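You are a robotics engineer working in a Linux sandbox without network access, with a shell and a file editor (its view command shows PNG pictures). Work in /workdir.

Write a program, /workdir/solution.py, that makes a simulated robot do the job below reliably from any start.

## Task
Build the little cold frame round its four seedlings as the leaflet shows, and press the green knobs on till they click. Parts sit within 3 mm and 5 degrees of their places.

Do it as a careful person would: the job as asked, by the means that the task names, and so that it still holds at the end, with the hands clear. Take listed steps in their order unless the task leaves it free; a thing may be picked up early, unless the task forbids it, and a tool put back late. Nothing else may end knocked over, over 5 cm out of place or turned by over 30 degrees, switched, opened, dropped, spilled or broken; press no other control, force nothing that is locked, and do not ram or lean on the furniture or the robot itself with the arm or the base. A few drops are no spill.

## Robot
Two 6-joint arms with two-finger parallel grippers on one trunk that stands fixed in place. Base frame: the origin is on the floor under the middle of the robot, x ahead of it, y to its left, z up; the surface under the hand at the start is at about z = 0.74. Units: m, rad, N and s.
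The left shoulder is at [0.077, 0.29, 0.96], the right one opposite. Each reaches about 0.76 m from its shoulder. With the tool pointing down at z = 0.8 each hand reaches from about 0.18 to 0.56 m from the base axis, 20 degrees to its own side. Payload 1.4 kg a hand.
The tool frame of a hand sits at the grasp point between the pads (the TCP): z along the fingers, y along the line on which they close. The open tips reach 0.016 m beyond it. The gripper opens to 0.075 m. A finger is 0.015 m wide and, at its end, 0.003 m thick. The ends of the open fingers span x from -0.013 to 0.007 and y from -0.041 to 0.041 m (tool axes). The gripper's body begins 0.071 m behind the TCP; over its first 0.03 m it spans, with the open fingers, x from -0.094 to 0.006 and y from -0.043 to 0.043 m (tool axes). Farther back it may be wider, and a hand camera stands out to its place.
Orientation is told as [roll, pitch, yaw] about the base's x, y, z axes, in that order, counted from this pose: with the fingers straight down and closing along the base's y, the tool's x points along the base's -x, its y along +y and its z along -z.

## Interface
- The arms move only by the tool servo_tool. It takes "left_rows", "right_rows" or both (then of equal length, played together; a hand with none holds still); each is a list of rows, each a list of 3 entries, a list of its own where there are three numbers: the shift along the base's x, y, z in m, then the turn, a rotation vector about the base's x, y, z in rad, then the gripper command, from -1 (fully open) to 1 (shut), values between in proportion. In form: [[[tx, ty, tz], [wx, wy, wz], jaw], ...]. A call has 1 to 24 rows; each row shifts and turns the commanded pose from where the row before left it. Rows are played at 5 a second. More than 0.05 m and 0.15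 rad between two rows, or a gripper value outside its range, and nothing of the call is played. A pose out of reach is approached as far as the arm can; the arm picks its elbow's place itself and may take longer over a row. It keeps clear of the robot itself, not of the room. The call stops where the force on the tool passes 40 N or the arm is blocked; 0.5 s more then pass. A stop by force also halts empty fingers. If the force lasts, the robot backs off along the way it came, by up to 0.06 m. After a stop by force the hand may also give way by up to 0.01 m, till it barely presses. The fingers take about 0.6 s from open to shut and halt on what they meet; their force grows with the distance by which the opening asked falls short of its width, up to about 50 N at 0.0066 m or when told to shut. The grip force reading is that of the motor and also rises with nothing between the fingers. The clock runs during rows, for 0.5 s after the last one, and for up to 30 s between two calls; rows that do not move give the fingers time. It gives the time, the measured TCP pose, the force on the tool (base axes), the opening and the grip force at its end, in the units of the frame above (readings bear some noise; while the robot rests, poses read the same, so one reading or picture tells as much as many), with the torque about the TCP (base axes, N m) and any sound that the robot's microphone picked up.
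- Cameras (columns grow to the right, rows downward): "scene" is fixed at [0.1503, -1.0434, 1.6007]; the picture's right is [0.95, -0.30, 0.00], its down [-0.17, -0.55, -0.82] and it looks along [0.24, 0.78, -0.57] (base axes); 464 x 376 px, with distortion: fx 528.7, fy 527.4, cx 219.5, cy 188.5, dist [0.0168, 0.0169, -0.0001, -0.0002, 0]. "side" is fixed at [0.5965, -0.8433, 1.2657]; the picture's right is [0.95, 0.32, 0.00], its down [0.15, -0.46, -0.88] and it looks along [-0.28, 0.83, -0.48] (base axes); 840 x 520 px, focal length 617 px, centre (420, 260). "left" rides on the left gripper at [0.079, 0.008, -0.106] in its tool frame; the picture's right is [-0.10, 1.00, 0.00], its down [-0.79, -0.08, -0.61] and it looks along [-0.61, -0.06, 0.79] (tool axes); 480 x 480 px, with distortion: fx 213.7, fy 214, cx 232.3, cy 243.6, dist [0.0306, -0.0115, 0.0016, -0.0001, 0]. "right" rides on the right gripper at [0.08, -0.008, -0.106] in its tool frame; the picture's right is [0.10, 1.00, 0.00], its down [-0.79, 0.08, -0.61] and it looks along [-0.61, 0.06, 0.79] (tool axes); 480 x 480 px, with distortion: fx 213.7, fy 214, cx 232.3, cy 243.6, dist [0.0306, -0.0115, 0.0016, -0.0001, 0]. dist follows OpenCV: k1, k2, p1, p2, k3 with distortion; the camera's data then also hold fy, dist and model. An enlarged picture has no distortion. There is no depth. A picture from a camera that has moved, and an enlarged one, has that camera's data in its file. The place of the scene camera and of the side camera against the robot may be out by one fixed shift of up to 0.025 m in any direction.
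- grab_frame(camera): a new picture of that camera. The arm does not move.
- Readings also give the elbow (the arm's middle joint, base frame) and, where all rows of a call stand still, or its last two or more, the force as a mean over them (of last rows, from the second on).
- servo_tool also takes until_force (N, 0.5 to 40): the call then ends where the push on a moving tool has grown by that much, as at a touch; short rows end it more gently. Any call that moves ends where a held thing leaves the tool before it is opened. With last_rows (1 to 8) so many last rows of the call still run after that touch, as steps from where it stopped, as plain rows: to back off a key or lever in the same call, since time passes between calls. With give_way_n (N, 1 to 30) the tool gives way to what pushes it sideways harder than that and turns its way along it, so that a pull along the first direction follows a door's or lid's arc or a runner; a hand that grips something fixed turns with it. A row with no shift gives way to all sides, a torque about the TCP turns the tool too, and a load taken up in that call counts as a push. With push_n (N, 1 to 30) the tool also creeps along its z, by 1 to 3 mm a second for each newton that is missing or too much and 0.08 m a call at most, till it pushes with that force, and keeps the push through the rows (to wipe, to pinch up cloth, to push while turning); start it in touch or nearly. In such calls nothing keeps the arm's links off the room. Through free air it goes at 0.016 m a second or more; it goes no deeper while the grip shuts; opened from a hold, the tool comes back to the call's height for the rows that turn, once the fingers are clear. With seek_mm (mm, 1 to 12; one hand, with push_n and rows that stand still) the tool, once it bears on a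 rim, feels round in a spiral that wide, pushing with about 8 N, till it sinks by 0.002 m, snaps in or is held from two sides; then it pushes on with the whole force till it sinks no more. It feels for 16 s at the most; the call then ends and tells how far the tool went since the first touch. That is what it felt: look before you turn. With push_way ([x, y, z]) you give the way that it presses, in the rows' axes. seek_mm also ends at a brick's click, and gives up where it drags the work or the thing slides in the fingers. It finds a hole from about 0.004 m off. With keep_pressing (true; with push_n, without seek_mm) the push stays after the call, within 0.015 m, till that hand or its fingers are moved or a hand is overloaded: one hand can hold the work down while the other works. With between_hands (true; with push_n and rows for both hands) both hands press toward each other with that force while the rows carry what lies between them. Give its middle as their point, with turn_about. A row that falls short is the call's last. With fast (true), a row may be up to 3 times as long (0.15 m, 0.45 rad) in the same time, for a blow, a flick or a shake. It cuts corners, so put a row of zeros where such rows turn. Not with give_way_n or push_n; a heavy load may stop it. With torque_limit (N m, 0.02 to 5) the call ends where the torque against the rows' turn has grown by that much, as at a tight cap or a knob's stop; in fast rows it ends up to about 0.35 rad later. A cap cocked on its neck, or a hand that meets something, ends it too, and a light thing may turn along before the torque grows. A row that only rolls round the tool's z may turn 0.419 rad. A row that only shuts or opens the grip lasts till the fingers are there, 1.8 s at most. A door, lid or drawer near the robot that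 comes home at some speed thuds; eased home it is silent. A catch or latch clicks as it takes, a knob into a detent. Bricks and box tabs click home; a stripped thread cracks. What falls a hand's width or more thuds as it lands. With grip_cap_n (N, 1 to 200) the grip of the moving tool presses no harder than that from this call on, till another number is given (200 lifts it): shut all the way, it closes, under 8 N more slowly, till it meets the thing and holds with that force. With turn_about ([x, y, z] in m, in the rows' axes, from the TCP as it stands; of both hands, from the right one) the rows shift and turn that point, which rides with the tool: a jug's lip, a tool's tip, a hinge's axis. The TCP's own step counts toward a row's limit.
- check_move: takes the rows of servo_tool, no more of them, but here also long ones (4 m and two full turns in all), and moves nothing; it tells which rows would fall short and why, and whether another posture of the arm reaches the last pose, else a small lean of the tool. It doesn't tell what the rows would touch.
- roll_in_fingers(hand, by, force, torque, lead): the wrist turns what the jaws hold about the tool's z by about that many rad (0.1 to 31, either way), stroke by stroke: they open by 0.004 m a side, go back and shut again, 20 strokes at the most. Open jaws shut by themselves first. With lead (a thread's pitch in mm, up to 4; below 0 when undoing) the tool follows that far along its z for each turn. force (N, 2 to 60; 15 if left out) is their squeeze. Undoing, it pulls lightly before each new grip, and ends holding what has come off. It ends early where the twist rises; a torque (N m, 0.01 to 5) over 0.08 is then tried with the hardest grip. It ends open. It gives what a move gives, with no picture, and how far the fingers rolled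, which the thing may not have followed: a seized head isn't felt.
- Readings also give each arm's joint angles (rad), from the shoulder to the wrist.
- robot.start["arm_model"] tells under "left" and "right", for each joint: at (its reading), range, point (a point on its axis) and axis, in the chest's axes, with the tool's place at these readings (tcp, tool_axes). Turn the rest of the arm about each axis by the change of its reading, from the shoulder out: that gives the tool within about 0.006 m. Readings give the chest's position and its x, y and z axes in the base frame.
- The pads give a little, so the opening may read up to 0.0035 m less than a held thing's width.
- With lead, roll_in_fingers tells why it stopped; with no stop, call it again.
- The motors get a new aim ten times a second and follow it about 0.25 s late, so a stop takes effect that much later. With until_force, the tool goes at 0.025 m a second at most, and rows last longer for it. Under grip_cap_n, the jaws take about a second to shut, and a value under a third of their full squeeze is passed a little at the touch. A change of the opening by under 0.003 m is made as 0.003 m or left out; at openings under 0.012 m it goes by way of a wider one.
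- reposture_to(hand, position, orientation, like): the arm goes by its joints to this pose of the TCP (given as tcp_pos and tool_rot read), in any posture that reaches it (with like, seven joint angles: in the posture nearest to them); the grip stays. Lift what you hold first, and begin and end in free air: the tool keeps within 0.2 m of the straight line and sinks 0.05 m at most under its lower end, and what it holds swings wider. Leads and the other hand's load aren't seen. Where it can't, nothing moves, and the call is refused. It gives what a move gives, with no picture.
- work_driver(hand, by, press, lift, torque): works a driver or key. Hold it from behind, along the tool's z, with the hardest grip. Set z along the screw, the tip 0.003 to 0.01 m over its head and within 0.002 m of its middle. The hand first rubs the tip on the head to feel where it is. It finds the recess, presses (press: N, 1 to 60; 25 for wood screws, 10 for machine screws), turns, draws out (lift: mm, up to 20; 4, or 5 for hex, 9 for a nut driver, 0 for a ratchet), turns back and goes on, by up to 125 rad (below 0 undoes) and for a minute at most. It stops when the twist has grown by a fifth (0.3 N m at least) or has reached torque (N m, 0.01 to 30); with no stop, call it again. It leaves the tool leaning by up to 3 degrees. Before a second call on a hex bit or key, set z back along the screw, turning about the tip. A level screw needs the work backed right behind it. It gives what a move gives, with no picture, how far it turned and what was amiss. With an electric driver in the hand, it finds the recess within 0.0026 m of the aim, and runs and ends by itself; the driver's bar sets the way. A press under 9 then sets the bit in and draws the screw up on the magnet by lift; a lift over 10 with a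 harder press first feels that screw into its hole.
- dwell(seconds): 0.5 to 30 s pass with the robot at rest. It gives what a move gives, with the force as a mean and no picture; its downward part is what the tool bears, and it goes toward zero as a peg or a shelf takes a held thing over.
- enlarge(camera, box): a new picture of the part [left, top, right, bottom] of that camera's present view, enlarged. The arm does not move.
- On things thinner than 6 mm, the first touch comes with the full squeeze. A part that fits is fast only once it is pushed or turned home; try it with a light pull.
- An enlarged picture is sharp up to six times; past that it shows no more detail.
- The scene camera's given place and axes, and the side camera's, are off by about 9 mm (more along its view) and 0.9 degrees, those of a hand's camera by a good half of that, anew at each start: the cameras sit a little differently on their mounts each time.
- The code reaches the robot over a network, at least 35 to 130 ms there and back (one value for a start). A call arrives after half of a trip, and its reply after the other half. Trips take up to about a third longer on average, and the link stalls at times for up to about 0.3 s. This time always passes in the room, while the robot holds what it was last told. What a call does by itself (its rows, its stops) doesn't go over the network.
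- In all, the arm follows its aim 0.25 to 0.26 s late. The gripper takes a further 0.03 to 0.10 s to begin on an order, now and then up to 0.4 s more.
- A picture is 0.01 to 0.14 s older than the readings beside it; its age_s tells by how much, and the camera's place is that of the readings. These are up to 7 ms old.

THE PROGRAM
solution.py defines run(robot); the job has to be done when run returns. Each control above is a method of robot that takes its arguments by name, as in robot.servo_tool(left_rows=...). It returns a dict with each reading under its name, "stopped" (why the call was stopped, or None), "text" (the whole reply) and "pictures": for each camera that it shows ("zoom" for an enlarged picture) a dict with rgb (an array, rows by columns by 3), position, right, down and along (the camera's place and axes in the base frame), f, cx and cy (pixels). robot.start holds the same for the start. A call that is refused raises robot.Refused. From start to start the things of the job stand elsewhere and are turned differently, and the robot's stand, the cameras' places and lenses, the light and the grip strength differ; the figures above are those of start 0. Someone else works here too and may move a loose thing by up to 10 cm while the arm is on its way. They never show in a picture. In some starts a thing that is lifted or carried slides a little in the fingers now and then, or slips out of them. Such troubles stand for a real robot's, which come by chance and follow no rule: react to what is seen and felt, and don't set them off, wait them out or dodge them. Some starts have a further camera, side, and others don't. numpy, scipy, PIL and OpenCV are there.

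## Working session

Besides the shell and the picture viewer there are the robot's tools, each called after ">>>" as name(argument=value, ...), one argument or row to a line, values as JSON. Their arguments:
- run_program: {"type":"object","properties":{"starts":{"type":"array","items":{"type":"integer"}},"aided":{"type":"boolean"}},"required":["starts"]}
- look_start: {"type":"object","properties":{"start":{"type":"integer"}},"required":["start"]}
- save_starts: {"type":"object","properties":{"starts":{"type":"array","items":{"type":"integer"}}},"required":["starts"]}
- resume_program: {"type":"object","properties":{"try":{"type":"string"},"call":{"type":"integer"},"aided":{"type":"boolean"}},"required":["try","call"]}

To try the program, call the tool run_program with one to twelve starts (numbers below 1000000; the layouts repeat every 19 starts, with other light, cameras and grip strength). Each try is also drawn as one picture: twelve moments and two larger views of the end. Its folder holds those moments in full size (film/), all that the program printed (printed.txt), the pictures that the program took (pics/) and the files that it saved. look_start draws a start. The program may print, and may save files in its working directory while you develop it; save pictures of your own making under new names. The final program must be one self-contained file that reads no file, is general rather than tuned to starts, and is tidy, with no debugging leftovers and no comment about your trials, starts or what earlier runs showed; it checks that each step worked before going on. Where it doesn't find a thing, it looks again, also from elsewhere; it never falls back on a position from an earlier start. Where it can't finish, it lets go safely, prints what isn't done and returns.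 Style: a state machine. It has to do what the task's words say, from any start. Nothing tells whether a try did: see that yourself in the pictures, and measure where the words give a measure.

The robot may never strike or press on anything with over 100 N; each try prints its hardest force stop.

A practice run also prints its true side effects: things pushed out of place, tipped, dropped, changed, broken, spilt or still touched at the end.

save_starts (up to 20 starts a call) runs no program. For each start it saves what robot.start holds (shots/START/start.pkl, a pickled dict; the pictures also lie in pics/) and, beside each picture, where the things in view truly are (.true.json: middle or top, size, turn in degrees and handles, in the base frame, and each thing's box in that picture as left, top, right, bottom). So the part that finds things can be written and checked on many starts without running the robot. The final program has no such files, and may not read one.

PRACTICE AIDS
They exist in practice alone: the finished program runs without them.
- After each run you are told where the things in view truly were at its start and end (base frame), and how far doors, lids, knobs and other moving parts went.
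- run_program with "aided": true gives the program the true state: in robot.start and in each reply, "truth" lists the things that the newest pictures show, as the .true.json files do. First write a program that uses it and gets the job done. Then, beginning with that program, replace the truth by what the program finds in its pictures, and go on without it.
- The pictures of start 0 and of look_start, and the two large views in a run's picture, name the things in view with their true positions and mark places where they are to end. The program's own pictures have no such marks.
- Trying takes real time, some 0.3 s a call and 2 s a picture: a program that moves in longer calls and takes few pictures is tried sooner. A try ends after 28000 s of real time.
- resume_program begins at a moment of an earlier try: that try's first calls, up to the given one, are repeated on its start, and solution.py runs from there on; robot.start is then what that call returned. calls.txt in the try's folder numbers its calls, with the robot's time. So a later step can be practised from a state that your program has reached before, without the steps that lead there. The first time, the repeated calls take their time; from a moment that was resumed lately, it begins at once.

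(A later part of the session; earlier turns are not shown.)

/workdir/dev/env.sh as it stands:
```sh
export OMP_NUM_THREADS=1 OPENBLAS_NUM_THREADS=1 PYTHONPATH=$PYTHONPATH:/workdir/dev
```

```bash
cd /workdir; cat dev/tr.sh; W=190 bash dev/tr.sh 036_start66 715 750 | head -60; cat src/d_arm.py | sed -n 150,327p
```

```text
#!/bin/bash
# tr.sh run from to : compact trace
awk -v a=${2:-0} -v b=${3:-99999} '$1>=a && $1<=b' /workdir/runs/$1/trace.txt | sed -E "s/stopped in row [0-9]+ \((left|right) hand\): the force on the tool changed.*/STOP/; s/\{'until_force': ([0-9.]+)\}/u\1/; s/ +/ /g; s/^ //; s/^([0-9]+) [0-9.]+ /\1 /" | cut -c1-${W:-150}
716 fit 192 measure long pane [0.71 0.78 0.81 0.72 0.72 0.55] base 0.3/0.0 hand 0.4/0.3 hand 0.2/0.1 long 1.0/0.5
716 off [-0.57 0.84 -0.17] [-0.18 0.27 -0.35] miss 1.4
716 STATE choose
716 STATE grasp left frame [343.13 401.96 740. ] to [459. 135. 854.] tilt 20
718 fit 193 sight frame [0.98] hand 0.8/0.2 frame 1.5/0.1
719 l 3 rows u12 at [337.8, 403.7, 763.3] F [0.4, -0.9, -0.4] w 42.2 g 0.0 
720 l 1 rows u12 at [337.0, 405.0, 762.5] F [-1.3, -0.5, 0.9] w 42.2 g 0.0 
721 l 1 rows u12 at [336.5, 404.7, 761.8] F [-0.1, 0.0, 0.2] w 42.2 g 0.1 
722 fit 194 sight frame [0.98] hand 0.5/0.2 frame 0.4/0.1
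723 l 1 rows {'grip_cap_n': 200} at [336.1, 405.7, 761.8] F [1.7, 1.3, 3.7] w 25.2 g 49.6 
724 STATE carry
725 fit 195 carry frame [0.34] frame 2.1/3.3
727 STATE insert
727 TROUBLE the frame is not where it should be
727 STATE recover
728 l 1 rows {} at [454.1, 136.2, 916.1] F [-1.3, 1.3, -1.3] w 15.0 g 50.6 
728 STATE release
729 l 1 rows {} at [453.9, 133.2, 916.2] F [-1.6, 0.0, -1.1] w 32.0 g 0.0 
730 STATE verify
732 fit 196 measure frame [0.24 0.6 0.79 0.74 0.56 0.39] base 1.4/0.1 hand 1.8/0.4 hand 1.2/0.3 frame 2.9/1.4
732 off [0. 0. 0.] [ 0. 0. -0.] miss 0.0
735 fit 197 measure frame [0.21 0.69 0.79 0.6 0.58 0.2 ] base 2.5/0.1 hand 2.8/1.0 hand 3.1/0.1 frame 2.7/0.7
735 off [0. 0. 0.] [0. 0. 0.] miss 0.0
738 fit 198 measure frame [0.24 0.64 0.81 0.6 0.54 0.32] base 2.1/0.4 hand 1.4/0.5 hand 1.0/0.4 frame 2.1/1.3
738 off [0. 0. 0.] [0. 0. 0.] miss 0.0
738 TROUBLE the frame is not where it should be
738 STATE recover
739 l 1 rows {} at [391.4, 326.0, 1026.5] F [-0.6, 0.3, -1.2] w 32.0 g 0.1 
740 l 1 rows {} at [391.1, 325.4, 1026.3] F [0.7, 0.2, -0.1] w 42.2 g 0.1 
741 STATE choose
741 STATE survey
        return shifted(self.side, joints - self.bend(joints - self.errors[OFFSETS], self.errors), -self.errors[HAND_SHIFT])

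    def slack(self, joints):
        """The least angle left to a joint's stop or to the stretched elbow."""
        aims = np.stack([self.as_read(joints), joints - self.errors[OFFSETS]])
        return np.minimum(np.minimum(aims - LOWER, UPPER - aims).min(-1), (aims[..., 2] - ELBOW_BEND) / 2 - 0.08).min(0)

    def posture(self, tool):
        """Joints for a pose of the tool, and their slack, which is below 0 where the pose is out of reach."""
        joints, spare = solve(self.side, inverse(self.seat(self.errors)) @ tool)
        return joints, np.where(spare > 0, self.slack(joints), spare - 0.1)

    def sample_postures(self):
        """A stock of postures over the table to choose viewpoints from."""
        draw = np.random.default_rng(0).uniform((-1.2, 0.18, 0.83, -2.1, -0.3, -0.6), (1.4, 0.6, 1.16, 2.1, 0.9, 0.6), (40000, 6))
        swing, radius, height, bearing, tilt, sway = draw.T
        swing = swing * self.side
        points = np.stack([0.06 + radius * np.cos(swing), radius * np.sin(swing) - 0.3 * self.side, height], 1)
        joints, slack = self.posture(hand_pose(points, swing + bearing, tilt) @ turn('x', sway))
        return joints[(slack > 0.12) & (joints[:, 2] > 0.85) & (points[:, 0] > 0.22) & (abs(points[:, 1]) < 0.5)]

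    def cameras(self, postures):
        return self.frames(postures)[3] @ self.mount

    def in_sight(self, postures, points):
        """For each posture and point: whether the camera has it clear of the fingers, and how far away it is."""
        cameras = self.cameras(postures)
        pixels = project(self.lens, cameras, points)[0] / self.size
        limit = np.clip(0.42 + 0.9 * (abs(pixels[..., 0] - 0.5) - 0.15), 0.42, 0.6)
        shown = (abs(pixels[..., 0] - 0.5) < 0.46) & (pixels[..., 1] > 0.04) & (pixels[..., 1] < limit)
        return shown, norm(points - cameras[:, None, :3, 3])

    def parts(self, joints=None, opening=None):
        """The fingers, the palm and the links, as things."""
        *links, tool = self.frames(self.joints if joints is None else joints)
        fingers = finger_poses(max(self.read('width'), self.opening) if opening is None else opening)
        return ([Thing('finger', tool @ pose, shape=FINGER) for pose in fingers] + [Thing('palm', tool, shape=PALM)]
                + [Thing('link', pose, shape=shape) for pose, shape in zip(links, LINKS)])

    def servo(self, rows, **options):
        try:
            self.reading = self.robot.servo_tool(**{f'{self.name}_rows': rows}, **options)
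        except self.robot.Refused as refusal:
            return str(refusal)
        self.heard += str(self.reading.get('heard') or '')
        self.renew_hand()
        return self.reading['stopped']

    def play(self, steps, speed=1.0, **options):
        """Plays steps of the commanded pose. Tells why the arm stopped, if it did."""
        jaw = float(np.clip(1 - 2 * self.opening / OPEN, -1, 1))
        rows = []
        for step in steps:
            count = int(max(norm(step[:3]) / 0.049, norm(step[3:]) / 0.147) / speed) + 1
            rows += [[(step[:3] / count).tolist(), (step[3:] / count).tolist(), jaw]] * count
        for first in range(0, len(rows), 24):
            stop = self.servo(rows[first:first + 24], **options)
            if stop:
                return stop
        return None

    def steps_through(self, postures):
        poses = chain(self.side, self.as_read(np.vstack([self.joints, postures])))[3]
        return step_between(poses[:-1], poses[1:])

    def swing(self, legs):
        """Straight moves of the joints from posture to posture, with a short rest between them."""
        stations, postures = [self.joints, *legs], []
        for start, end in zip(stations, stations[1:]):
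            path = np.linspace(start, end, 200)
            steps = self.steps_through(path)[1:]
            rows = np.cumsum(np.maximum(norm(steps[:, :3]) / 0.044, norm(steps[:, 3:]) / 0.132))
            cuts = np.searchsorted(rows, np.linspace(0, rows[-1], int(rows[-1]) + 2)[1:-1])
            postures += [*path[cuts + 1], end, end]
        return self.play(self.steps_through(postures[:-1]))

    def glide(self, steps, **options):
        """Straight moves of the hand; each step counts from where it is now."""
        return self.play(self.steps_through(self.posture(stepped(self.frames(self.joints)[3], steps))[0]), 0.6, **options)

    def bring(self, tool, **options):
        """Takes the hand to a pose near by, sideways before downward, and nudges it till the readings show it there."""
        step = step_between(self.hand.pose, tool)
        goal = stepped(self.frames(self.joints)[3], step)
        stop = self.glide([step * (1, 1, 0, 1, 1, 1), step] if step[2] < -0.01 else [step], **options)
        for _ in range(3):
            step = step_between(self.hand.pose, goal)
            if stop or norm(step * (1, 1, 0.3, 0.06, 0.06, 0.06)) < 0.7 * MM:
                break
            stop = self.glide([step * (0.7, 0.7, 0.4, 0.7, 0.7, 0.7)], **options)
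        return stop

    def rise(self, height, **options):
        return self.glide([[0, 0, height, 0, 0, 0]], **options)

    def load(self):
        return self.read('wrist_force')[2]

    def bear(self, force, anchor):
        """Presses straight down with about this force and keeps the hand over the anchor pose.

        Each joint is led by as much as it will give; else the soft wrist would swerve and drag the work along.
        """
        tool = self.frames(self.joints)[3]
        lifts = (self.frames(self.joints + 1e-4 * np.eye(6))[3][:, 2, 3] - tool[2, 3]) / 1e-4
        lead = np.clip(self.load() - force, -6, 12) * lifts / STIFFNESS
        over = stepped(tool, step_between(tool, anchor) * (0.6, 0.6, 0, 0.6, 0.6, 0.6))
        return self.play([*self.steps_through([self.posture(over)[0] + lead]), *np.zeros((2, 6))], 0.15)

    def snap(self, points, margin):
        """A picture without distortion from the hand's camera, enlarged to the points and a margin in pixels."""
        low, high = np.zeros(2), np.full(2, float(self.size))
        if points is not None:
            pixels = project(self.lens, self.hand.pose @ self.mount, points)[0].clip(0, self.size)
            half = np.clip(np.ptp(pixels, axis=0).max() / 2 + margin, 50, self.size / 2)
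            middle = np.clip((pixels.min(0) + pixels.max(0)) / 2, half, self.size - half)
            low, high = middle - half, middle + half
        return self.robot.enlarge(camera=self.name, box=[int(v) for v in (*low, *high)])['pictures']['zoom']

    def grip(self, opening, **options):
        self.opening = opening
        self.play(np.zeros((1, 6)), **options)

    def room(self, joints, obstacles, table=True):
        """How far the hand, the wrist, the forearm and the held thing keep from the obstacles."""
        parts = self.parts(joints)
        if self.held:
            parts.append(Thing(self.held.kind, parts[2].pose @ self.held.offset))
        return clearance(parts[:3] + parts[4:], obstacles, table)

    def route(self, goal, obstacles, margin=0.015):
        """The shortest chain of straight joint moves to the goal that keeps clear, or None."""
        ends, weights = np.stack([self.joints, goal]), np.array([3, 3, 2, 1.3, 1, 0.7])
        tight = self.room(ends, obstacles)

        def tilt(path):
            return lean(self.frames(path)[3] @ self.held.offset) if self.held else np.zeros(1)

        def clear(path):
            away = norm(self.frames(path)[3][:, None, :3, 3] - self.frames(ends)[3][:, :3, 3])
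            needed = np.minimum((tight - 0.002 + 0.2 * (away - 0.015).clip(0, None)).min(1), margin)
            return (self.room(path, obstacles) >= needed) & (tilt(path) < max(25 * DEG, 1.5 * tilt(ends).max()))

        def passable(start, end):
            count = int(norm((end - start) * weights) / 0.1) + 3
            path = np.linspace(start, end, count)
            return all(clear(path[k::4]).all() for k in (2, 0, 1, 3) if k < count)

        if passable(*ends):
            return [goal]
        random = np.random.default_rng(0)
        lifts = np.array([[0.02], [0.06], [0.12]])
        lifted = np.vstack([*self.posture(shift(z=lifts) @ self.frames(ends)[3])[0], *(ends - lifts[..., None] * (0, 2, 0, 0, 0, 0))])
        for scatter in (0.06, 0.15, 0.3):
            blend = random.uniform(-0.3, 1.3, (150, 1)).clip(0, 1)
            nodes = ends[0] + blend * (ends[1] - ends[0]) + random.normal(0, scatter, (150, 6)) / weights * 2
            nodes[:, 1:3] -= random.uniform(0, 0.25 + scatter, (150, 2)) * (1, 0.5)
            nodes = np.vstack([lifted, nodes])
            nodes = nodes[self.slack(nodes) > 0.02]
            nodes = np.vstack([ends, nodes[clear(nodes)][:60]])
            lengths, checked = norm((nodes[:, None] - nodes) * weights) + 0.5, {(0, 1): False}
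            lengths[0, 1] = np.inf
            while len(checked) < 250:
                before = dijkstra(lengths, indices=0, return_predecessors=True)[1]
                order = [1]
                while order[0] > 0:
                    order.insert(0, before[order[0]])
                if order[0] < 0:
                    break
                for leg in zip(order, order[1:]):
                    if leg not in checked:
                        checked[leg] = passable(*nodes[list(leg)])
                    if not checked[leg]:
                        lengths[leg] = np.inf
                        break
                else:
                    return list(nodes[order[1:]])
        return None
```

```bash
cd /workdir; for r in 036_start61 036_start65 036_start56; do echo == $r; grep -n "JUMP" runs/$r/trace.txt | cut -c1-170; done; grep -c JUMP runs/033*/trace.txt; grep -h "JUMP.*knob" runs/033*/trace.txt | cut -c1-170
```

```text
== 036_start61
9:  58   93.3   JUMP 1 find_again base [0.64] 0.4/0.0 [493.94 -62.48 762.  ] [0. 0. 1.]
756: 769  969.7   JUMP 205 measure knob [0.59 0.74 0.44 0.6 ] 0.6/4.7 [383.94  23.53 908.95] [-0.13  0.14  0.98]
819: 836 1045.8   JUMP 223 measure knob [0.42 0.64 0.78 0.  ] 6.4/23.3 [381.72  21.73 882.91] [ 0.3  -0.23  0.93]
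847: 864 1074.5   JUMP 230 measure knob [0.46 0.76 0.44 0.61] 1.7/7.6 [380.09  21.34 887.75] [ 0.04 -0.04  1.  ]
866: 882 1090.7   JUMP 235 measure knob [0.53 0.73 0.44 0.47] 3.3/23.2 [381.69  22.91 869.99] [ 0.28 -0.24  0.93]
899: 912 1139.3   JUMP 241 measure knob [0.6  0.79 0.   0.61 0.  ] 0.2/3.9 [ 543.47 -139.05  907.92] [0.09 0.04 0.99]
== 036_start65
9:  58   87.6   JUMP 1 find_again base [0.63] 0.5/0.1 [439.13 166.45 762.  ] [0. 0. 1.]
50:  82  133.2   JUMP 20 measure knob [0.53] 5.2/9.0 [415.96 -27.57 743.5 ] [ 0.15 -0.05  0.99]
185: 229  313.1   JUMP 52 find_again base [0.71] 2.5/0.3 [439.26 165.83 762.  ] [0. 0. 1.]
186: 229  313.1   JUMP 53 find_again post rack [0.69] 1.0/0.4 [ 499.48 -139.97  739.4 ] [0. 0. 1.]
187: 229  313.1   JUMP 54 find_again pane rack [0.64] 2.6/0.3 [534.32 473.56 739.81] [0. 0. 1.]
202: 237  329.5   JUMP 67 examine pot [0.83] 54.0/0.5 [ 572.31 -295.08  739.74] [-0.01 -0.    1.  ]
768: 782  999.2   JUMP 217 measure knob [0.67 0.91 0.   0.5  0.  ] 7.5/28.1 [375.85 269.9  886.32] [-0.   -0.44  0.9 ]
774: 787 1007.9   JUMP 219 measure knob [0.64 0.9  0.   0.54 0.  ] 8.0/19.5 [374.74 257.38 889.6 ] [-0.01  0.33  0.94]
== 036_start56
9:  59   97.8   JUMP 1 find_again base [0.77] 0.3/0.1 [445.27 169.23 762.  ] [0. 0. 1.]
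813: 839 1031.0   JUMP 225 measure knob [0.63 0.78 0.   0.  ] 4.3/20.3 [536.17  92.16 879.14] [ 0.21 -0.09  0.97]
930: 986 1152.1   JUMP 255 find_again base [0.51] 1.1/0.1 [446.28 169.86 762.  ] [0. 0. 1.]
931: 986 1152.1   JUMP 256 find_again post rack [0.62] 1.3/0.5 [ 528.77 -105.59  740.04] [0. 0. 1.]
932: 986 1152.1   JUMP 257 find_again pane rack [0.69] 1.7/0.3 [526.52 426.81 738.75] [0. 0. 1.]
935: 990 1160.3   JUMP 258 examine knob [0.81] 161.2/60.3 [534.32  91.42 865.93] [0.1  0.12 0.99]
950:1003 1188.0   JUMP 264 measure knob [0.6  0.77 0.   0.4 ] 6.0/20.8 [526.05  97.74 910.35] [ 0.31 -0.17  0.93]
runs/033_start35/trace.txt:2
runs/033_start36/trace.txt:10
runs/033_start37/trace.txt:1
runs/033_start38/trace.txt:2
runs/033_start39/trace.txt:1
runs/033_start40/trace.txt:1
runs/033_start41/trace.txt:4
runs/033_start42/trace.txt:1
runs/033_start43/trace.txt:2
runs/033_start44/trace.txt:7
runs/033_start45/trace.txt:9
runs/033_start46/trace.txt:1
 650  808.7   JUMP 172 measure knob [0.75 0.72 0.53] 2.2/4.6 [525.41 105.29 879.18] [ 0.01 -0.02  1.  ]
 726  969.7   JUMP 194 measure knob [0.69 0.86 0.6  0.68 0.  ] 0.9/15.6 [355.88  67.22 876.51] [0.12 0.21 0.97]
 597  841.1   JUMP 154 examine knob [0.81] 9.4/59.9 [563.93  39.99 735.03] [ 0.   -0.02  1.  ]
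 644  923.4   JUMP 163 examine knob [0.82] 62.5/60.2 [560.63 105.3  735.33] [0.02 0.02 1.  ]
```

```bash
cd /workdir; W=150 bash dev/tr.sh 036_start61 760 900 | grep -v "rows u10" | head -90; echo; W=150 bash dev/tr.sh 036_start65 770 810 | grep -v "rows u10"
```

```text
760 l 1 rows u12 at [533.1, 136.4, 765.1] F [-2.0, -0.4, 0.2] w 38.0 g 0.1 
761 fit 202 sight knob [0.5] hand 1.5/0.1 knob 0.4/0.0
762 l 1 rows {'grip_cap_n': 200} at [533.2, 136.6, 765.2] F [-2.7, 1.2, 1.6] w 20.1 g 50.5 
763 STATE carry
764 fit 203 carry knob [0.53] knob 1.7/0.8
767 STATE insert
769 fit 204 measure knob [0.59 0.73 0.44 0.61] frame 2.1/0.0 hand 0.9/0.3 hand 1.3/0.3 knob 1.5/5.8
769 JUMP 205 measure knob [0.59 0.74 0.44 0.6 ] 0.6/4.7 [383.94 23.53 908.95] [-0.13 0.14 0.98]
769 off [ 3.53 1.66 38.09] [-8.29 -7.3 1.13] miss 3.9
775 fit 206 measure knob [0.49 0.76 0.44 0.71] frame 0.9/0.3 hand 2.2/0.3 hand 1.5/0.3 knob 0.2/3.2
775 off [ 1.03 -0.5 14.05] [-2.57 -2.71 -0.24] miss 1.1
779 fit 207 measure knob [0.45 0.67 0.77 0.68] frame 2.8/0.2 hand 3.2/0.9 hand 2.3/0.2 knob 1.2/0.7
779 off [ 1.13 4.51 17.15] [-0.61 0.27 -0.16] miss 4.6
783 fit 208 measure knob [0.52 0.7 0.77 0.65] frame 1.6/0.0 hand 1.6/1.1 hand 2.1/0.1 knob 0.9/1.1
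783 off [-0.68 -0.44 14.71] [-0.8 -1.02 -0.03] miss 0.8
784 l 1 rows u8 at [376.7, 4.2, 903.4] F [-2.0, 2.2, -0.2] w 20.1 g 50.7 STOP
786 fit 209 measure knob [0.59 0.72 0.77 0.68] frame 1.1/0.1 hand 1.8/0.9 hand 0.9/0.1 knob 0.4/0.4
786 off [-1.18 -0.02 13.71] [-0.83 -1.19 0.03] miss 1.2
789 fit 210 measure knob [0.62 0.68 0.79 0.73] frame 0.3/0.0 hand 0.5/1.1 hand 1.1/0.2 knob 0.2/0.7
789 off [-0.46 -0.16 15.01] [-2.2 -1.88 -0.06] miss 0.5
790 l 1 rows u8 at [377.5, 4.3, 903.0] F [-2.4, 2.1, -1.0] w 20.1 g 50.6 STOP
792 fit 211 measure knob [0.64 0.69 0.78 0.58] frame 0.5/0.1 hand 2.0/0.9 hand 0.3/0.1 knob 0.3/0.3
792 off [-1.03 0.1 13.72] [-1.27 -1.93 0.12] miss 1.0
795 fit 212 measure knob [0.56 0.69 0.76 0.68] frame 0.1/0.0 hand 1.6/0.9 hand 0.2/0.0 knob 0.7/1.5
795 off [-0.53 -0.22 16.84] [-0.61 -1.96 0.28] miss 0.6
799 fit 213 measure knob [0.58 0.69 0.77 0.54] frame 0.6/0.0 hand 2.7/0.8 hand 0.6/0.0 knob 1.3/1.4
799 off [-2.06 -0.56 14.02] [-0.42 -1.35 -0.01] miss 2.1
803 fit 214 measure knob [0.55 0.63 0.78 0.6 ] frame 0.5/0.0 hand 1.3/1.3 hand 1.0/0.2 knob 0.7/1.1
803 off [ 0.89 -0.04 14.4 ] [-0.97 -1.06 -0.15] miss 0.9
804 l 1 rows u8 at [380.5, 4.4, 901.7] F [-1.7, 1.0, 0.0] w 20.1 g 50.7 STOP
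806 fit 215 measure knob [0.56 0.66 0.76 0.61] frame 0.4/0.1 hand 2.0/1.1 hand 0.1/0.1 knob 0.5/0.6
806 off [ 0.09 0.3 14.21] [-1.14 -1.21 -0.05] miss 0.3
810 fit 216 measure knob [0.48 0.71 0.51 0. ] frame 3.5/0.3 hand 2.3/0.4 hand 0.8/0.3 knob 0.1/0.5
810 off [ 0.66 -4.44 14.77] [-0.16 -1.56 0.26] miss 4.5
815 fit 217 measure knob [0.46 0.72 0.48 0. ] frame 0.9/0.0 hand 2.0/0.1 hand 0.9/0.0 knob 0.2/1.0
815 off [-1.04 1. 13.66] [ 0.94 0.95 -0.01] miss 1.4
821 fit 218 measure knob [0.54 0.67 0.46 0. ] frame 0.4/0.0 hand 1.4/0.3 hand 0.7/0.0 knob 0.4/0.4
821 off [ 2.6 -0.37 16.67] [-0.69 -0.42 0.03] miss 2.6
825 fit 219 measure knob [0.3 0.65 0.78 0. ] frame 3.1/0.0 hand 3.1/0.9 hand 2.0/0.2 knob 0.5/0.6
825 off [ 0.61 2.11 14.52] [ 0.4 0.17 -0. ] miss 2.2
830 fit 220 measure knob [0.51 0.68 0.5 0. ] frame 0.4/0.0 hand 1.3/0.4 hand 0.2/0.1 knob 0.3/0.3
830 off [ 0.27 0.22 13.79] [-0.23 -0.46 -0.15] miss 0.4
831 l 1 rows u8 at [380.7, 7.9, 896.8] F [-2.0, 0.6, -0.2] w 20.1 g 50.6 STOP
833 fit 221 measure knob [0.52 0.69 0.47 0. ] frame 0.2/0.0 hand 1.1/0.2 hand 0.5/0.1 knob 0.8/0.4
833 off [0.31 0.39 8. ] [ 0.28 -0.64 -0.12] miss 0.5
836 fit 222 measure knob [0.53 0.66 0.49 0. ] frame 0.4/0.0 hand 0.7/0.2 hand 0.5/0.1 knob 0.6/1.3
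836 JUMP 223 measure knob [0.42 0.64 0.78 0. ] 6.4/23.3 [381.72 21.73 882.91] [ 0.3 -0.23 0.93]
836 off [ 2.17 3.07 12.04] [13.66 17.42 -0.35] miss 3.8
842 fit 224 measure knob [0.57 0.73 0.46 0.57] frame 1.9/0.1 hand 1.2/0.3 hand 1.0/0.3 knob 1.8/0.8
842 off [-2.21 -4.43 12.88] [ 0.1 -1.52 0.18] miss 5.0
848 fit 225 measure knob [0.55 0.73 0.44 0.5 ] frame 1.2/0.0 hand 1.1/0.4 hand 0.7/0.3 knob 2.0/0.7
848 off [-3.6 1.94 14.65] [ 0.41 -0.4 -0.39] miss 4.1
853 fit 226 measure knob [0.54 0.73 0.42 0.5 ] frame 1.0/0.2 hand 0.8/0.4 hand 0.4/0.2 knob 0.1/0.6
853 off [-1.48 -1.03 14.83] [-0.08 -0.57 -0.04] miss 1.8
854 l 1 rows u8 at [374.8, 11.2, 907.3] F [-1.3, 1.3, -0.6] w 20.1 g 50.6 STOP
856 fit 227 measure knob [0.58 0.74 0.43 0.56] frame 0.4/0.2 hand 0.1/0.2 hand 0.5/0.1 knob 0.3/0.2
856 off [-0.67 -2.8 10.19] [-0.43 -0.82 0.43] miss 2.9
859 fit 228 measure knob [0.6 0.74 0.43 0.54] frame 0.2/0.0 hand 0.4/0.2 hand 0.3/0.1 knob 1.2/8.6
859 off [-1.77 -1.89 14.39] [-6.72 -8.4 0.55] miss 2.6
864 fit 229 measure knob [0.39 0.72 0.43 0.6 ] frame 0.4/0.0 hand 1.1/0.1 hand 0.4/0.0 knob 0.8/4.3
864 JUMP 230 measure knob [0.46 0.76 0.44 0.61] 1.7/7.6 [380.09 21.34 887.75] [ 0.04 -0.04 1. ]
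864 off [-0.55 -1.39 16.89] [2.54 1.97 0.08] miss 1.5
870 fit 231 measure knob [0.46 0.74 0.43 0.65] frame 0.7/0.0 hand 1.1/0.2 hand 0.2/0.1 knob 1.5/2.9
870 off [ 2.11 -2.1 14.19] [-2.93 -0.45 -0.07] miss 3.0
874 fit 232 measure knob [0.47 0.77 0.41 0.65] frame 0.8/0.0 hand 0.8/0.6 hand 0.3/0.2 knob 2.2/1.6
874 off [ 1.29 0.7 15.96] [0.48 1.32 0.21] miss 1.5
878 fit 233 measure knob [0.45 0.77 0.39 0.62] frame 0.5/0.1 hand 2.2/0.5 hand 0.3/0.1 knob 0.3/0.6
878 off [ 0.74 -0.03 12.72] [-0.16 0.48 0.15] miss 0.7
879 l 1 rows u8 at [378.5, 11.3, 898.5] F [0.9, -0.7, 0.6] w 20.1 g 50.7 
880 l 1 rows u8 at [378.9, 11.2, 895.1] F [-1.3, 0.5, 0.0] w 20.1 g 51.5 STOP
882 fit 234 measure knob [0.41 0.73 0.42 0.47] frame 0.5/0.0 hand 0.6/0.4 hand 0.3/0.1 knob 1.0/1.4
882 JUMP 235 measure knob [0.53 0.73 0.44 0.47] 3.3/23.2 [381.69 22.91 869.99] [ 0.28 -0.24 0.93]
882 off [ 1.25 0.98 -0.87] [14.25 16.15 0.37] miss 1.6
882 STATE press
883 l 3 rows {} at [379.3, 11.0, 893.7] F [-0.2, 0.2, 7.6] w 20.1 g 51.2 
884 l 3 rows {} at [379.2, 11.4, 892.9] F [-0.8, 1.4, 8.8] w 20.1 g 50.7 
885 l 3 rows {} at [378.7, 11.6, 891.6] F [0.0, -0.7, 16.7] w 20.1 g 51.5 
886 l 3 rows {} at [378.4, 11.4, 891.1] F [-0.8, 1.5, 18.9] w 20.1 g 51.0 
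887 l 3 rows {} at [377.8, 11.5, 890.3] F [-2.4, 0.4, 22.3] w 20.1 g 51.0 
888 l 3 rows {} at [378.5, 12.3, 889.3] F [-3.0, 2.3, 25.1] w 20.1 g 51.4 
889 l 3 rows {} at [377.2, 12.8, 886.0] F [-3.7, 1.6, 26.5] w 20.1 g 50.8 
890 l 3 rows {} at [375.4, 13.0, 882.4] F [-2.7, 1.3, 27.0] w 20.1 g 50.6 [('heard', 'snap')]
891 l 4 rows {} at [378.0, 11.5, 889.0] F [-1.8, 1.5, 24.4] w 20.1 g 50.9 
892 l 4 rows {} at [380.1, 11.3, 890.7] F [-2.5, 1.2, 14.8] w 20.1 g 51.0 
893 l 4 rows {} at [381.0, 11.0, 892.7] F [-1.9, 2.3, 4.5] w 20.1 g 51.3 
894 l 3 rows {} at [380.9, 10.7, 893.1] F [-2.7, 1.9, 1.1] w 20.1 g 51.2 
894 STATE release
895 l 1 rows {} at [384.4, 6.6, 894.0] F [-0.5, 0.9, 0.4] w 28.1 g 0.0 
896 STATE verify
898 fit 236 measure knob [0.68 0.71 0.46 0.48] frame 0.8/0.0 hand 1.4/0.5 hand 2.0/0.4 knob 1.8/1.0

770 STATE insert
772 fit 213 measure knob [0.71 0.88 0. 0.5 0. ] frame 0.7/0.0 hand 0.9/0.4 hand 0.9/0.1 knob 0.7/2.7
772 off [ 2.9 1.05 36.97] [-2.24 0.52 -0.3 ] miss 3.1
776 fit 214 measure knob [0.59 0.9 0. 0.54 0. ] frame 0.4/0.0 hand 0.3/0.5 hand 0.4/0.0 knob 0.2/1.0
776 off [-0.34 -0.75 14.72] [-1.01 0.28 -0.14] miss 0.8
777 l 1 rows u8 at [375.3, 261.3, 897.4] F [0.3, 0.3, 0.7] w 19.7 g 53.1 STOP
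779 fit 215 measure knob [0.63 0.91 0. 0.5 0. ] frame 0.3/0.1 hand 0.2/0.4 hand 0.4/0.1 knob 0.6/0.7
779 off [ 0.12 -0.58 7.27] [-1.76 0.12 -0.28] miss 0.6
782 fit 216 measure knob [0.6 0.9 0. 0.54 0. ] frame 0.7/0.1 hand 0.7/0.4 hand 0.1/0.1 knob 0.2/0.5
782 JUMP 217 measure knob [0.67 0.91 0. 0.5 0. ] 7.5/28.1 [375.85 269.9 886.32] [-0. -0.44 0.9 ]
782 off [ 0.61 6.19 15.91] [26. -0.25 -0.32] miss 6.2
787 fit 218 measure knob [0.45 0.9 0. 0.56 0. ] frame 0.7/0.1 hand 0.7/0.2 hand 0.5/0.2 knob 0.3/0.3
787 JUMP 219 measure knob [0.64 0.9 0. 0.54 0. ] 8.0/19.5 [374.74 257.38 889.6 ] [-0.01 0.33 0.94]
787 off [ 0.26 -6.67 19.2 ] [-19.33 -0.51 -0.3 ] miss 6.7
791 fit 220 measure knob [0.64 0.9 0. 0.52 0. ] frame 0.6/0.0 hand 0.8/0.4 hand 0.3/0.1 knob 1.1/4.2
791 off [-0.21 1.08 13.58] [-4.24 -0.12 0.17] miss 1.1
794 fit 221 measure knob [0.63 0.9 0. 0.52 0. ] frame 0.3/0.0 hand 0.5/0.5 hand 0.3/0.0 knob 0.4/1.7
794 off [ 0.06 0.08 14.09] [-1.87 0.26 -0.13] miss 0.1
795 l 1 rows u8 at [375.4, 263.4, 896.1] F [-0.5, -0.4, 0.5] w 19.7 g 53.3 
796 l 1 rows u8 at [375.3, 262.2, 890.2] F [-0.9, -0.5, 0.5] w 19.7 g 53.6 STOP
798 fit 222 measure knob [0.68 0.88 0. 0.49 0. ] frame 0.9/0.1 hand 0.5/0.1 hand 0.7/0.1 knob 1.7/1.7
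798 off [-0.07 0.2 -1.22] [-3.82 -0.42 -0.02] miss 0.2
798 STATE press
799 l 3 rows {} at [375.6, 263.2, 889.6] F [-1.1, 0.9, 3.9] w 19.7 g 52.9 
800 l 3 rows {} at [375.4, 264.4, 889.1] F [0.4, 1.0, 9.8] w 19.7 g 52.9 
801 l 3 rows {} at [375.1, 263.9, 888.6] F [-1.0, -0.3, 14.8] w 19.7 g 53.0 
802 l 3 rows {} at [375.0, 264.5, 888.0] F [-1.0, 0.2, 17.2] w 19.7 g 52.7 
803 l 3 rows {} at [374.4, 265.0, 886.1] F [-0.5, 0.9, 21.9] w 19.7 g 53.2 [('heard', 'snap')]
804 l 4 rows {} at [375.2, 263.5, 887.7] F [1.0, 0.8, 13.3] w 19.7 g 53.0 
805 l 4 rows {} at [375.7, 264.0, 888.8] F [-1.2, -0.5, 1.0] w 19.7 g 52.7 
805 STATE release
806 l 1 rows {} at [375.6, 264.0, 888.7] F [0.6, 0.1, 0.6] w 27.8 g 0.0 
807 STATE verify
809 fit 223 measure knob [0.71 0.88 0. 0.53 0. ] frame 0.5/0.1 hand 0.3/0.4 hand 0.6/0.1 knob 0.2/0.4
809 off [-0.03 -0.18 -0.08] [-0.25 0.3 0. ] miss 0.2
809 STATE choose
809 STATE grasp left lid [308.02 -30.67 740. ] to [439. 123. 865.] tilt 20
```

```bash
cd /workdir; . dev/env.sh; cat dev/fv.py; python dev/fv.py 036_start61 205 223 230 235
```

```text
import sys,cv2,numpy as np
ims=[cv2.imread('/workdir/runs/%s/fits/%04d.jpg'%(sys.argv[1],int(k))) for k in sys.argv[2:]]
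cells=[im[:,i:i+480] for im in ims for i in range(0,im.shape[1],480)]
cols=4 if len(cells)>4 else 2
while len(cells)%cols: cells.append(cells[0]*0)
out=np.vstack([np.hstack(cells[i:i+cols]) for i in range(0,len(cells),cols)])
if cols==2: out=cv2.resize(out,None,fx=1.6,fy=1.6,interpolation=cv2.INTER_CUBIC)
cv2.imwrite('/workdir/view/a.png',out)
```

View /workdir/view/a.png

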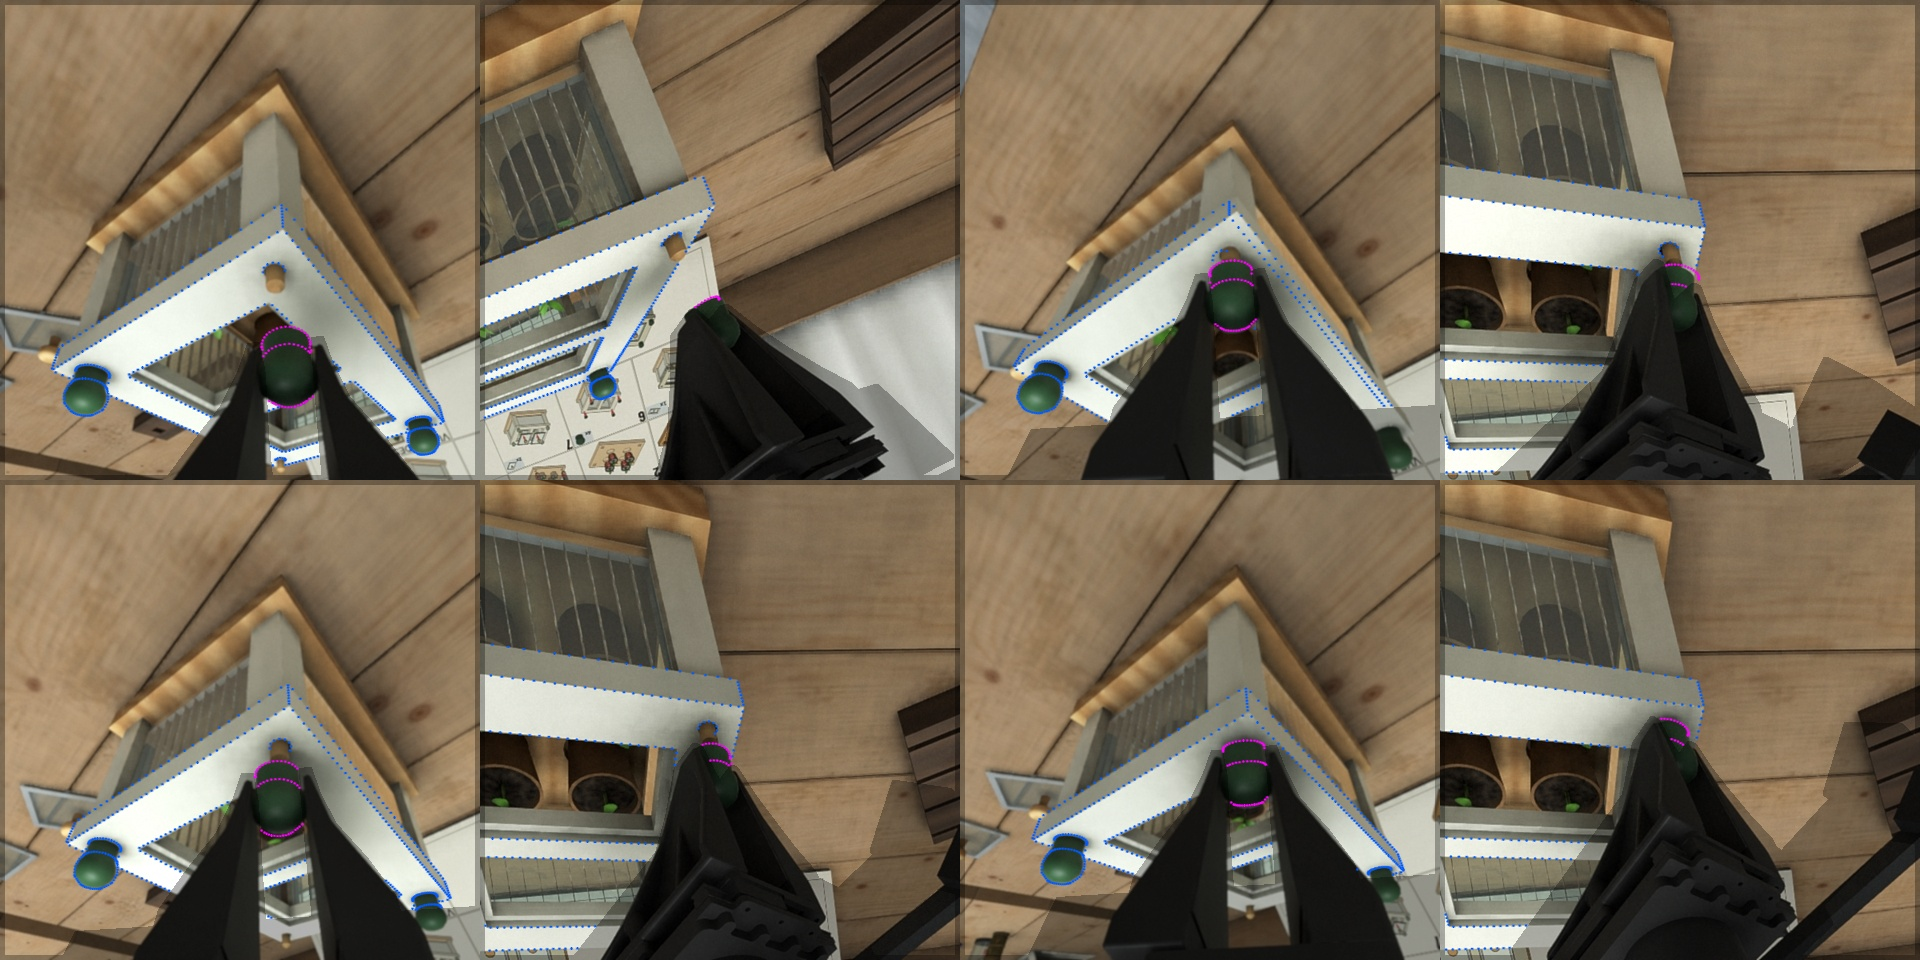

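```bash
cd /workdir; sed -n '/^def visible_edges/,$p' src/c_vision.py; grep -h "JUMP" runs/03[3-6]*/trace.txt | grep -v "find_again\|examine" | cut -c1-150
```

```text
def visible_edges(thing, view, others):
    """The thing's edge samples that nothing hides in the view."""
    eye = view.pose[:3, 3]
    edges = edges_toward(thing, eye)
    places = carry(thing.pose, edges[:, :3])
    shown = lookup(view.clear, view.project(places)[0]) > 0.5
    rays = unit(places - eye)
    for other in others:
        centre = other.middle() - eye
        near = shown & (norm(np.cross(rays, centre)) < other.shape.radius + 0.002)
        if other is not thing and near.any():
            shown[near] = ~other.hides(places[near] - 0.002 * rays[near], eye)
    return edges[shown]


class Probe:
    """The edges that a view shows across a thing's edge samples, and how a change of pose moves the samples."""

    def __init__(self, thing, view, edges):
        local = inverse(view.pose) @ thing.pose
        points, along = carry(local, edges[:, :3]), edges[:, 3:6] @ local[:3, :3].T
        depth, focal = np.maximum(points[:, 2:], 0.005), view.picture['f']
        flat = points[:, :2] / depth
        self.tangent = unit(along[:, :2] - flat * along[:, 2:])
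        self.normal = self.tangent[:, ::-1] * (1, -1)
        self.pixels = flat * focal + (view.picture['cx'], view.picture['cy'])
        self.pull = np.hstack([self.normal, -(self.normal * flat).sum(1, keepdims=True)]) * focal / depth
        self.thing, self.view, self.points, self.tints = thing, view, points, edges[:, 6:]

    def jacobian(self, node):
        local = inverse(node.pose) @ self.view.pose
        pull = self.pull @ local[:3, :3].T * (self.thing.rides_on(node) - self.view.rides_on(node))
        return np.hstack([pull, np.cross(carry(local, self.points), pull)])

    def scan(self, half):
        """Offsets (pixels) of the edges within half a width, and their strengths from 0 to 1."""
        offsets = np.arange(-half - 1, half + 1.01, 0.5)
        across = self.pixels[:, None] + offsets[:, None] * self.normal[:, None]
        profile = sum(lookup(self.view.rgb, across + k * self.tangent[:, None]) for k in (-1.5, -0.5, 0.5, 1.5)) / 4
        slope = profile[:, 2:] - profile[:, :-2]
        size = norm(slope) * (np.einsum('nkc,nc->nk', slope, self.tints) >= 0)
        size = cv2.GaussianBlur(size, (5, 1), 1.0)
        before, middle, after = size[:, :-2], size[:, 1:-1], size[:, 2:]
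        peak = (middle > before) & (middle >= after)
        exact = offsets[2:-2] + peak * 0.25 * (before - after) / np.minimum(before - 2 * middle + after, -1e-6)
        contrast = middle / (profile[:, 2:-2].mean(2) + 40)
        return exact, peak * ramp(contrast, 0.015, 0.1)


def attract(jacobian, trust, offsets, strengths, start, steps, widths):
    """Draws each of the trial steps toward the nearest edges. Gives the best one, and how well each sample lies on an edge."""
    rows, middle = np.arange(len(jacobian)), (offsets.shape[1] - 1) / 2
    pairs = (jacobian[:, :, None] * jacobian[:, None]).reshape(len(rows), -1)
    for width in widths:
        bell = np.exp(-0.5 * (np.arange(-int(6 * width), int(6 * width) + 1) / (2 * width)) ** 2)[None]
        pull, aim = [cv2.filter2D(table, -1, bell, borderType=cv2.BORDER_CONSTANT)
                     for table in (strengths.astype(float), strengths * offsets)]
        for _ in range(3):
            bins = np.round(2 * steps @ jacobian.T + middle).astype(int).clip(0, offsets.shape[1] - 1)
            support = pull[rows, bins].clip(1e-6, None)
            weights = support / (support + 0.3) * trust / (0.35 * width) ** 2
            normal = (weights @ pairs).reshape(len(steps), len(start), -1) + np.eye(len(start))
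            slope = (weights * aim[rows, bins] / support) @ jacobian - start
            steps = np.linalg.solve(normal, slope[..., None])[..., 0]
    best = (support.clip(0, 1) @ trust - 0.08 * norm(steps + start) ** 2).argmax()
    return steps[best], support[best].clip(0, 1)


def fit(freedoms, things, views, others=()):
    """Moves nodes within their freedoms till the things' edges match the views. Gives each thing's matching share."""
    owners = np.repeat(range(len(freedoms)), [freedom.shape[1] for freedom in freedoms.values()])
    amounts, random = np.zeros(len(owners)), np.random.default_rng(0)
    for boldness, count in ((1.0, 100), (0.2, 20), (0.0, 1)):
        seen = [(thing, view, visible_edges(thing, view, others)) for thing in things for view in views]
        probes = [Probe(*sighting) for sighting in seen if len(sighting[2]) >= 8]
        if not probes:
            return np.zeros(len(things))
        jacobian = np.block([[probe.jacobian(node) @ freedom for node, freedom in freedoms.items()] for probe in probes])
        sizes = np.array([len(probe.pixels) for probe in probes])
        doubt = min(boldness * np.percentile(norm(jacobian), 80), 25.0)
        offsets, strengths = [np.vstack(part) for part in zip(*[probe.scan(int(2.5 * doubt) + 4) for probe in probes])]
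        trust, step = np.repeat(20 / np.maximum(sizes, 60), sizes), 0 * amounts
        widths = np.geomspace(max(doubt / 4, 1.0), 1.0 if boldness else 0.7, 3)
        for owner in range(len(freedoms) if boldness else 1):
            steps = np.where(owners == owner, random.normal(0, 1.1 * boldness, (count, len(owners))), step)
            steps[0] = step
            step, support = attract(jacobian, trust, offsets, strengths, amounts, steps, widths)
        for owner, (node, freedom) in enumerate(freedoms.items()):
            node.offset = node.offset @ twist(freedom @ step[owners == owner])
        amounts += step
    sampled = np.repeat([things.index(probe.thing) for probe in probes], sizes)
    return np.bincount(sampled, support, len(things)) / np.bincount(sampled, None, len(things)).clip(40, None)


def best_fit(node, starts, freedoms, things, views, others, handicap=0.0):
    """Fits with the node at each of the offsets and keeps the best match. The first start has the handicap for it."""
    known, trials = {other: other.offset for other in [node, *freedoms]}, []
    for start in starts:
        for other, offset in {**known, node: start}.items():
            other.offset = offset
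        shares = fit(freedoms, things, views, others)
        trials.append((shares[0] + shares[1:].max(initial=0) - handicap * bool(trials), shares, [other.offset for other in known]))
    _, shares, offsets = max(trials, key=lambda trial: trial[0])
    for other, offset in zip(known, offsets):
        other.offset = offset
    return shares


def groove_signs(post, view, others):
    """For each side of the post: above 0 where the view shows a dark groove, below 0 where it shows none."""
    signs, eye = np.zeros(4), view.pose[:3, 3]
    for side, (spots, axis) in itertools.product(range(4), ((grid([11], [0], range(15, 90, 10)), 0),
                                                             (grid((8, 9, 10), [0], [POST_HEIGHT]), 2))):
        pose = post.pose @ turn('z', side * 90 * DEG)
        points = carry(pose, np.vstack([spots + (0, y, 0) for y in (0, -7, 7)]) * MM)
        rays, pixels = unit(eye - points), view.project(points)[0]
        shown = (rays @ pose[:3, axis] > 0.3) & (lookup(view.clear, pixels) > 0.5)
        for other in others:
            shown &= ~other.hides(points + 0.003 * rays, eye)
        shown = shown.reshape(3, -1).all(0)
        middle, *flanks = np.log(lookup(view.rgb, pixels).sum(1) + 10).reshape(3, -1)
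        if shown.sum() > 1:
            signs[side] += np.clip(np.median((np.min(flanks, 0) - middle)[shown]) / 0.3 - 1, -1, 1)
    return signs
 650  808.7   JUMP 172 measure knob [0.75 0.72 0.53] 2.2/4.6 [525.41 105.29 879.18] [ 0.01 -0.02  1.  ]
 272  438.0   JUMP 88 seek pot [0.16 0.73] 9.7/3.8 [498.43  41.87 759.99] [-0.67 -0.53  0.52]
 432  533.7   JUMP 119 sight short pane [0.55 0.83] 1.2/3.2 [492.68 388.24 745.  ] [-0.06  0.03  1.  ]
 726  969.7   JUMP 194 measure knob [0.69 0.86 0.6  0.68 0.  ] 0.9/15.6 [355.88  67.22 876.51] [0.12 0.21 0.97]
 506  710.4   JUMP 140 sight frame [0.17] 5.4/0.2 [281.2  281.42 739.61] [0. 0. 1.]
 509  714.2   JUMP 142 sight frame [0.18] 3.4/0.1 [283.26 286.9  739.6 ] [ 0. -0.  1.]
 480  727.9   JUMP 193 sight post [0.62] 5.0/2.2 [502.99 462.32 753.76] [ 0.1  -0.94  0.33]
 721  996.6   JUMP 183 sight knob [0.67] 0.1/3.2 [ 422.02 -101.71  748.28] [-0.99  0.01  0.1 ]
 896 1300.3   JUMP 231 sight knob [0.57] 5.1/24.2 [414.38 338.44 749.27] [-0.9   0.41  0.13]
 834 1072.5   JUMP 205 sight lid [0.27] 12.3/0.2 [ 266.32 -104.6   739.95] [-0.  0.  1.]
 837 1077.1   JUMP 207 sight lid [0.1] 4.4/0.1 [ 275.14 -117.66  740.24] [0. 0. 1.]
 839 1031.0   JUMP 225 measure knob [0.63 0.78 0.   0.  ] 4.3/20.3 [536.17  92.16 879.14] [ 0.21 -0.09  0.97]
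1003 1188.0   JUMP 264 measure knob [0.6  0.77 0.   0.4 ] 6.0/20.8 [526.05  97.74 910.35] [ 0.31 -0.17  0.93]
 769  969.7   JUMP 205 measure knob [0.59 0.74 0.44 0.6 ] 0.6/4.7 [383.94  23.53 908.95] [-0.13  0.14  0.98]
 836 1045.8   JUMP 223 measure knob [0.42 0.64 0.78 0.  ] 6.4/23.3 [381.72  21.73 882.91] [ 0.3  -0.23  0.93]
 864 1074.5   JUMP 230 measure knob [0.46 0.76 0.44 0.61] 1.7/7.6 [380.09  21.34 887.75] [ 0.04 -0.04  1.  ]
 882 1090.7   JUMP 235 measure knob [0.53 0.73 0.44 0.47] 3.3/23.2 [381.69  22.91 869.99] [ 0.28 -0.24  0.93]
 912 1139.3   JUMP 241 measure knob [0.6  0.79 0.   0.61 0.  ] 0.2/3.9 [ 543.47 -139.05  907.92] [0.09 0.04 0.99]
  82  133.2   JUMP 20 measure knob [0.53] 5.2/9.0 [415.96 -27.57 743.5 ] [ 0.15 -0.05  0.99]
 782  999.2   JUMP 217 measure knob [0.67 0.91 0.   0.5  0.  ] 7.5/28.1 [375.85 269.9  886.32] [-0.   -0.44  0.9 ]
 787 1007.9   JUMP 219 measure knob [0.64 0.9  0.   0.54 0.  ] 8.0/19.5 [374.74 257.38 889.6 ] [-0.01  0.33  0.94]
 601  647.1   JUMP 166 sight short pane [0.47 0.8 ] 0.3/3.4 [504.79 417.15 744.38] [-0.01  0.    1.  ]
1070 1284.2   JUMP 280 measure lid [0.37 0.83 0.31 0.57 0.65 0.39] 5.7/1.4 [450.17 198.74 867.65] [0.   0.02 1.  ]
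 443  635.2   JUMP 124 sight long pane [0.43 0.76] 1.3/4.1 [608.07 356.26 746.62] [ 0.04 -0.02  1.  ]
 481  695.6   JUMP 135 sight long pane [0.54 0.84] 0.6/3.0 [571.49 372.89 746.97] [ 0.04 -0.02  1.  ]
 669  939.0   JUMP 180 measure knob [0.65 0.8  0.   0.34] 0.7/3.7 [313.83 211.86 908.42] [-0.11 -0.    0.99]
 797 1145.5   JUMP 210 measure lid [0.53 0.67 0.56 0.42 0.55 0.55] 19.4/2.1 [364.19 151.77 855.27] [0.02 0.01 1.  ]
 849 1248.4   JUMP 221 seek lid [0.55 0.25 0.1  0.   0.   0.54] 9.5/1.7 [351.31 136.33 863.7 ] [0.   0.02 1.  ]
 427  583.0   JUMP 142 sight short pane [0.6  0.78] 7.6/0.1 [491.27 358.13 745.36] [-0.07  0.04  1.  ]
 781 1020.8   JUMP 234 measure knob [0.67 0.82 0.72 0.58] 0.4/3.3 [330.52  97.91 903.76] [0.03 0.05 1.  ]
 647  790.4   JUMP 182 sight short pane [0.55 0.85] 0.3/2.9 [572.73 341.07 745.16] [0.08 0.05 1.  ]
 706  903.4   JUMP 205 measure knob [0.57 0.8  0.  ] 5.6/4.4 [505.88 268.38 889.8 ] [ 0.02 -0.06  1.  ]
 963 1357.2   JUMP 263 carry lid [0.73] 3.9/3.6 [387.92 -15.06 786.28] [-0.    0.02  1.  ]
 211  312.5   JUMP 52 measure pot [0.78 0.91] 10.1/3.6 [388.26 191.64 841.07] [0.01 0.03 1.  ]
```

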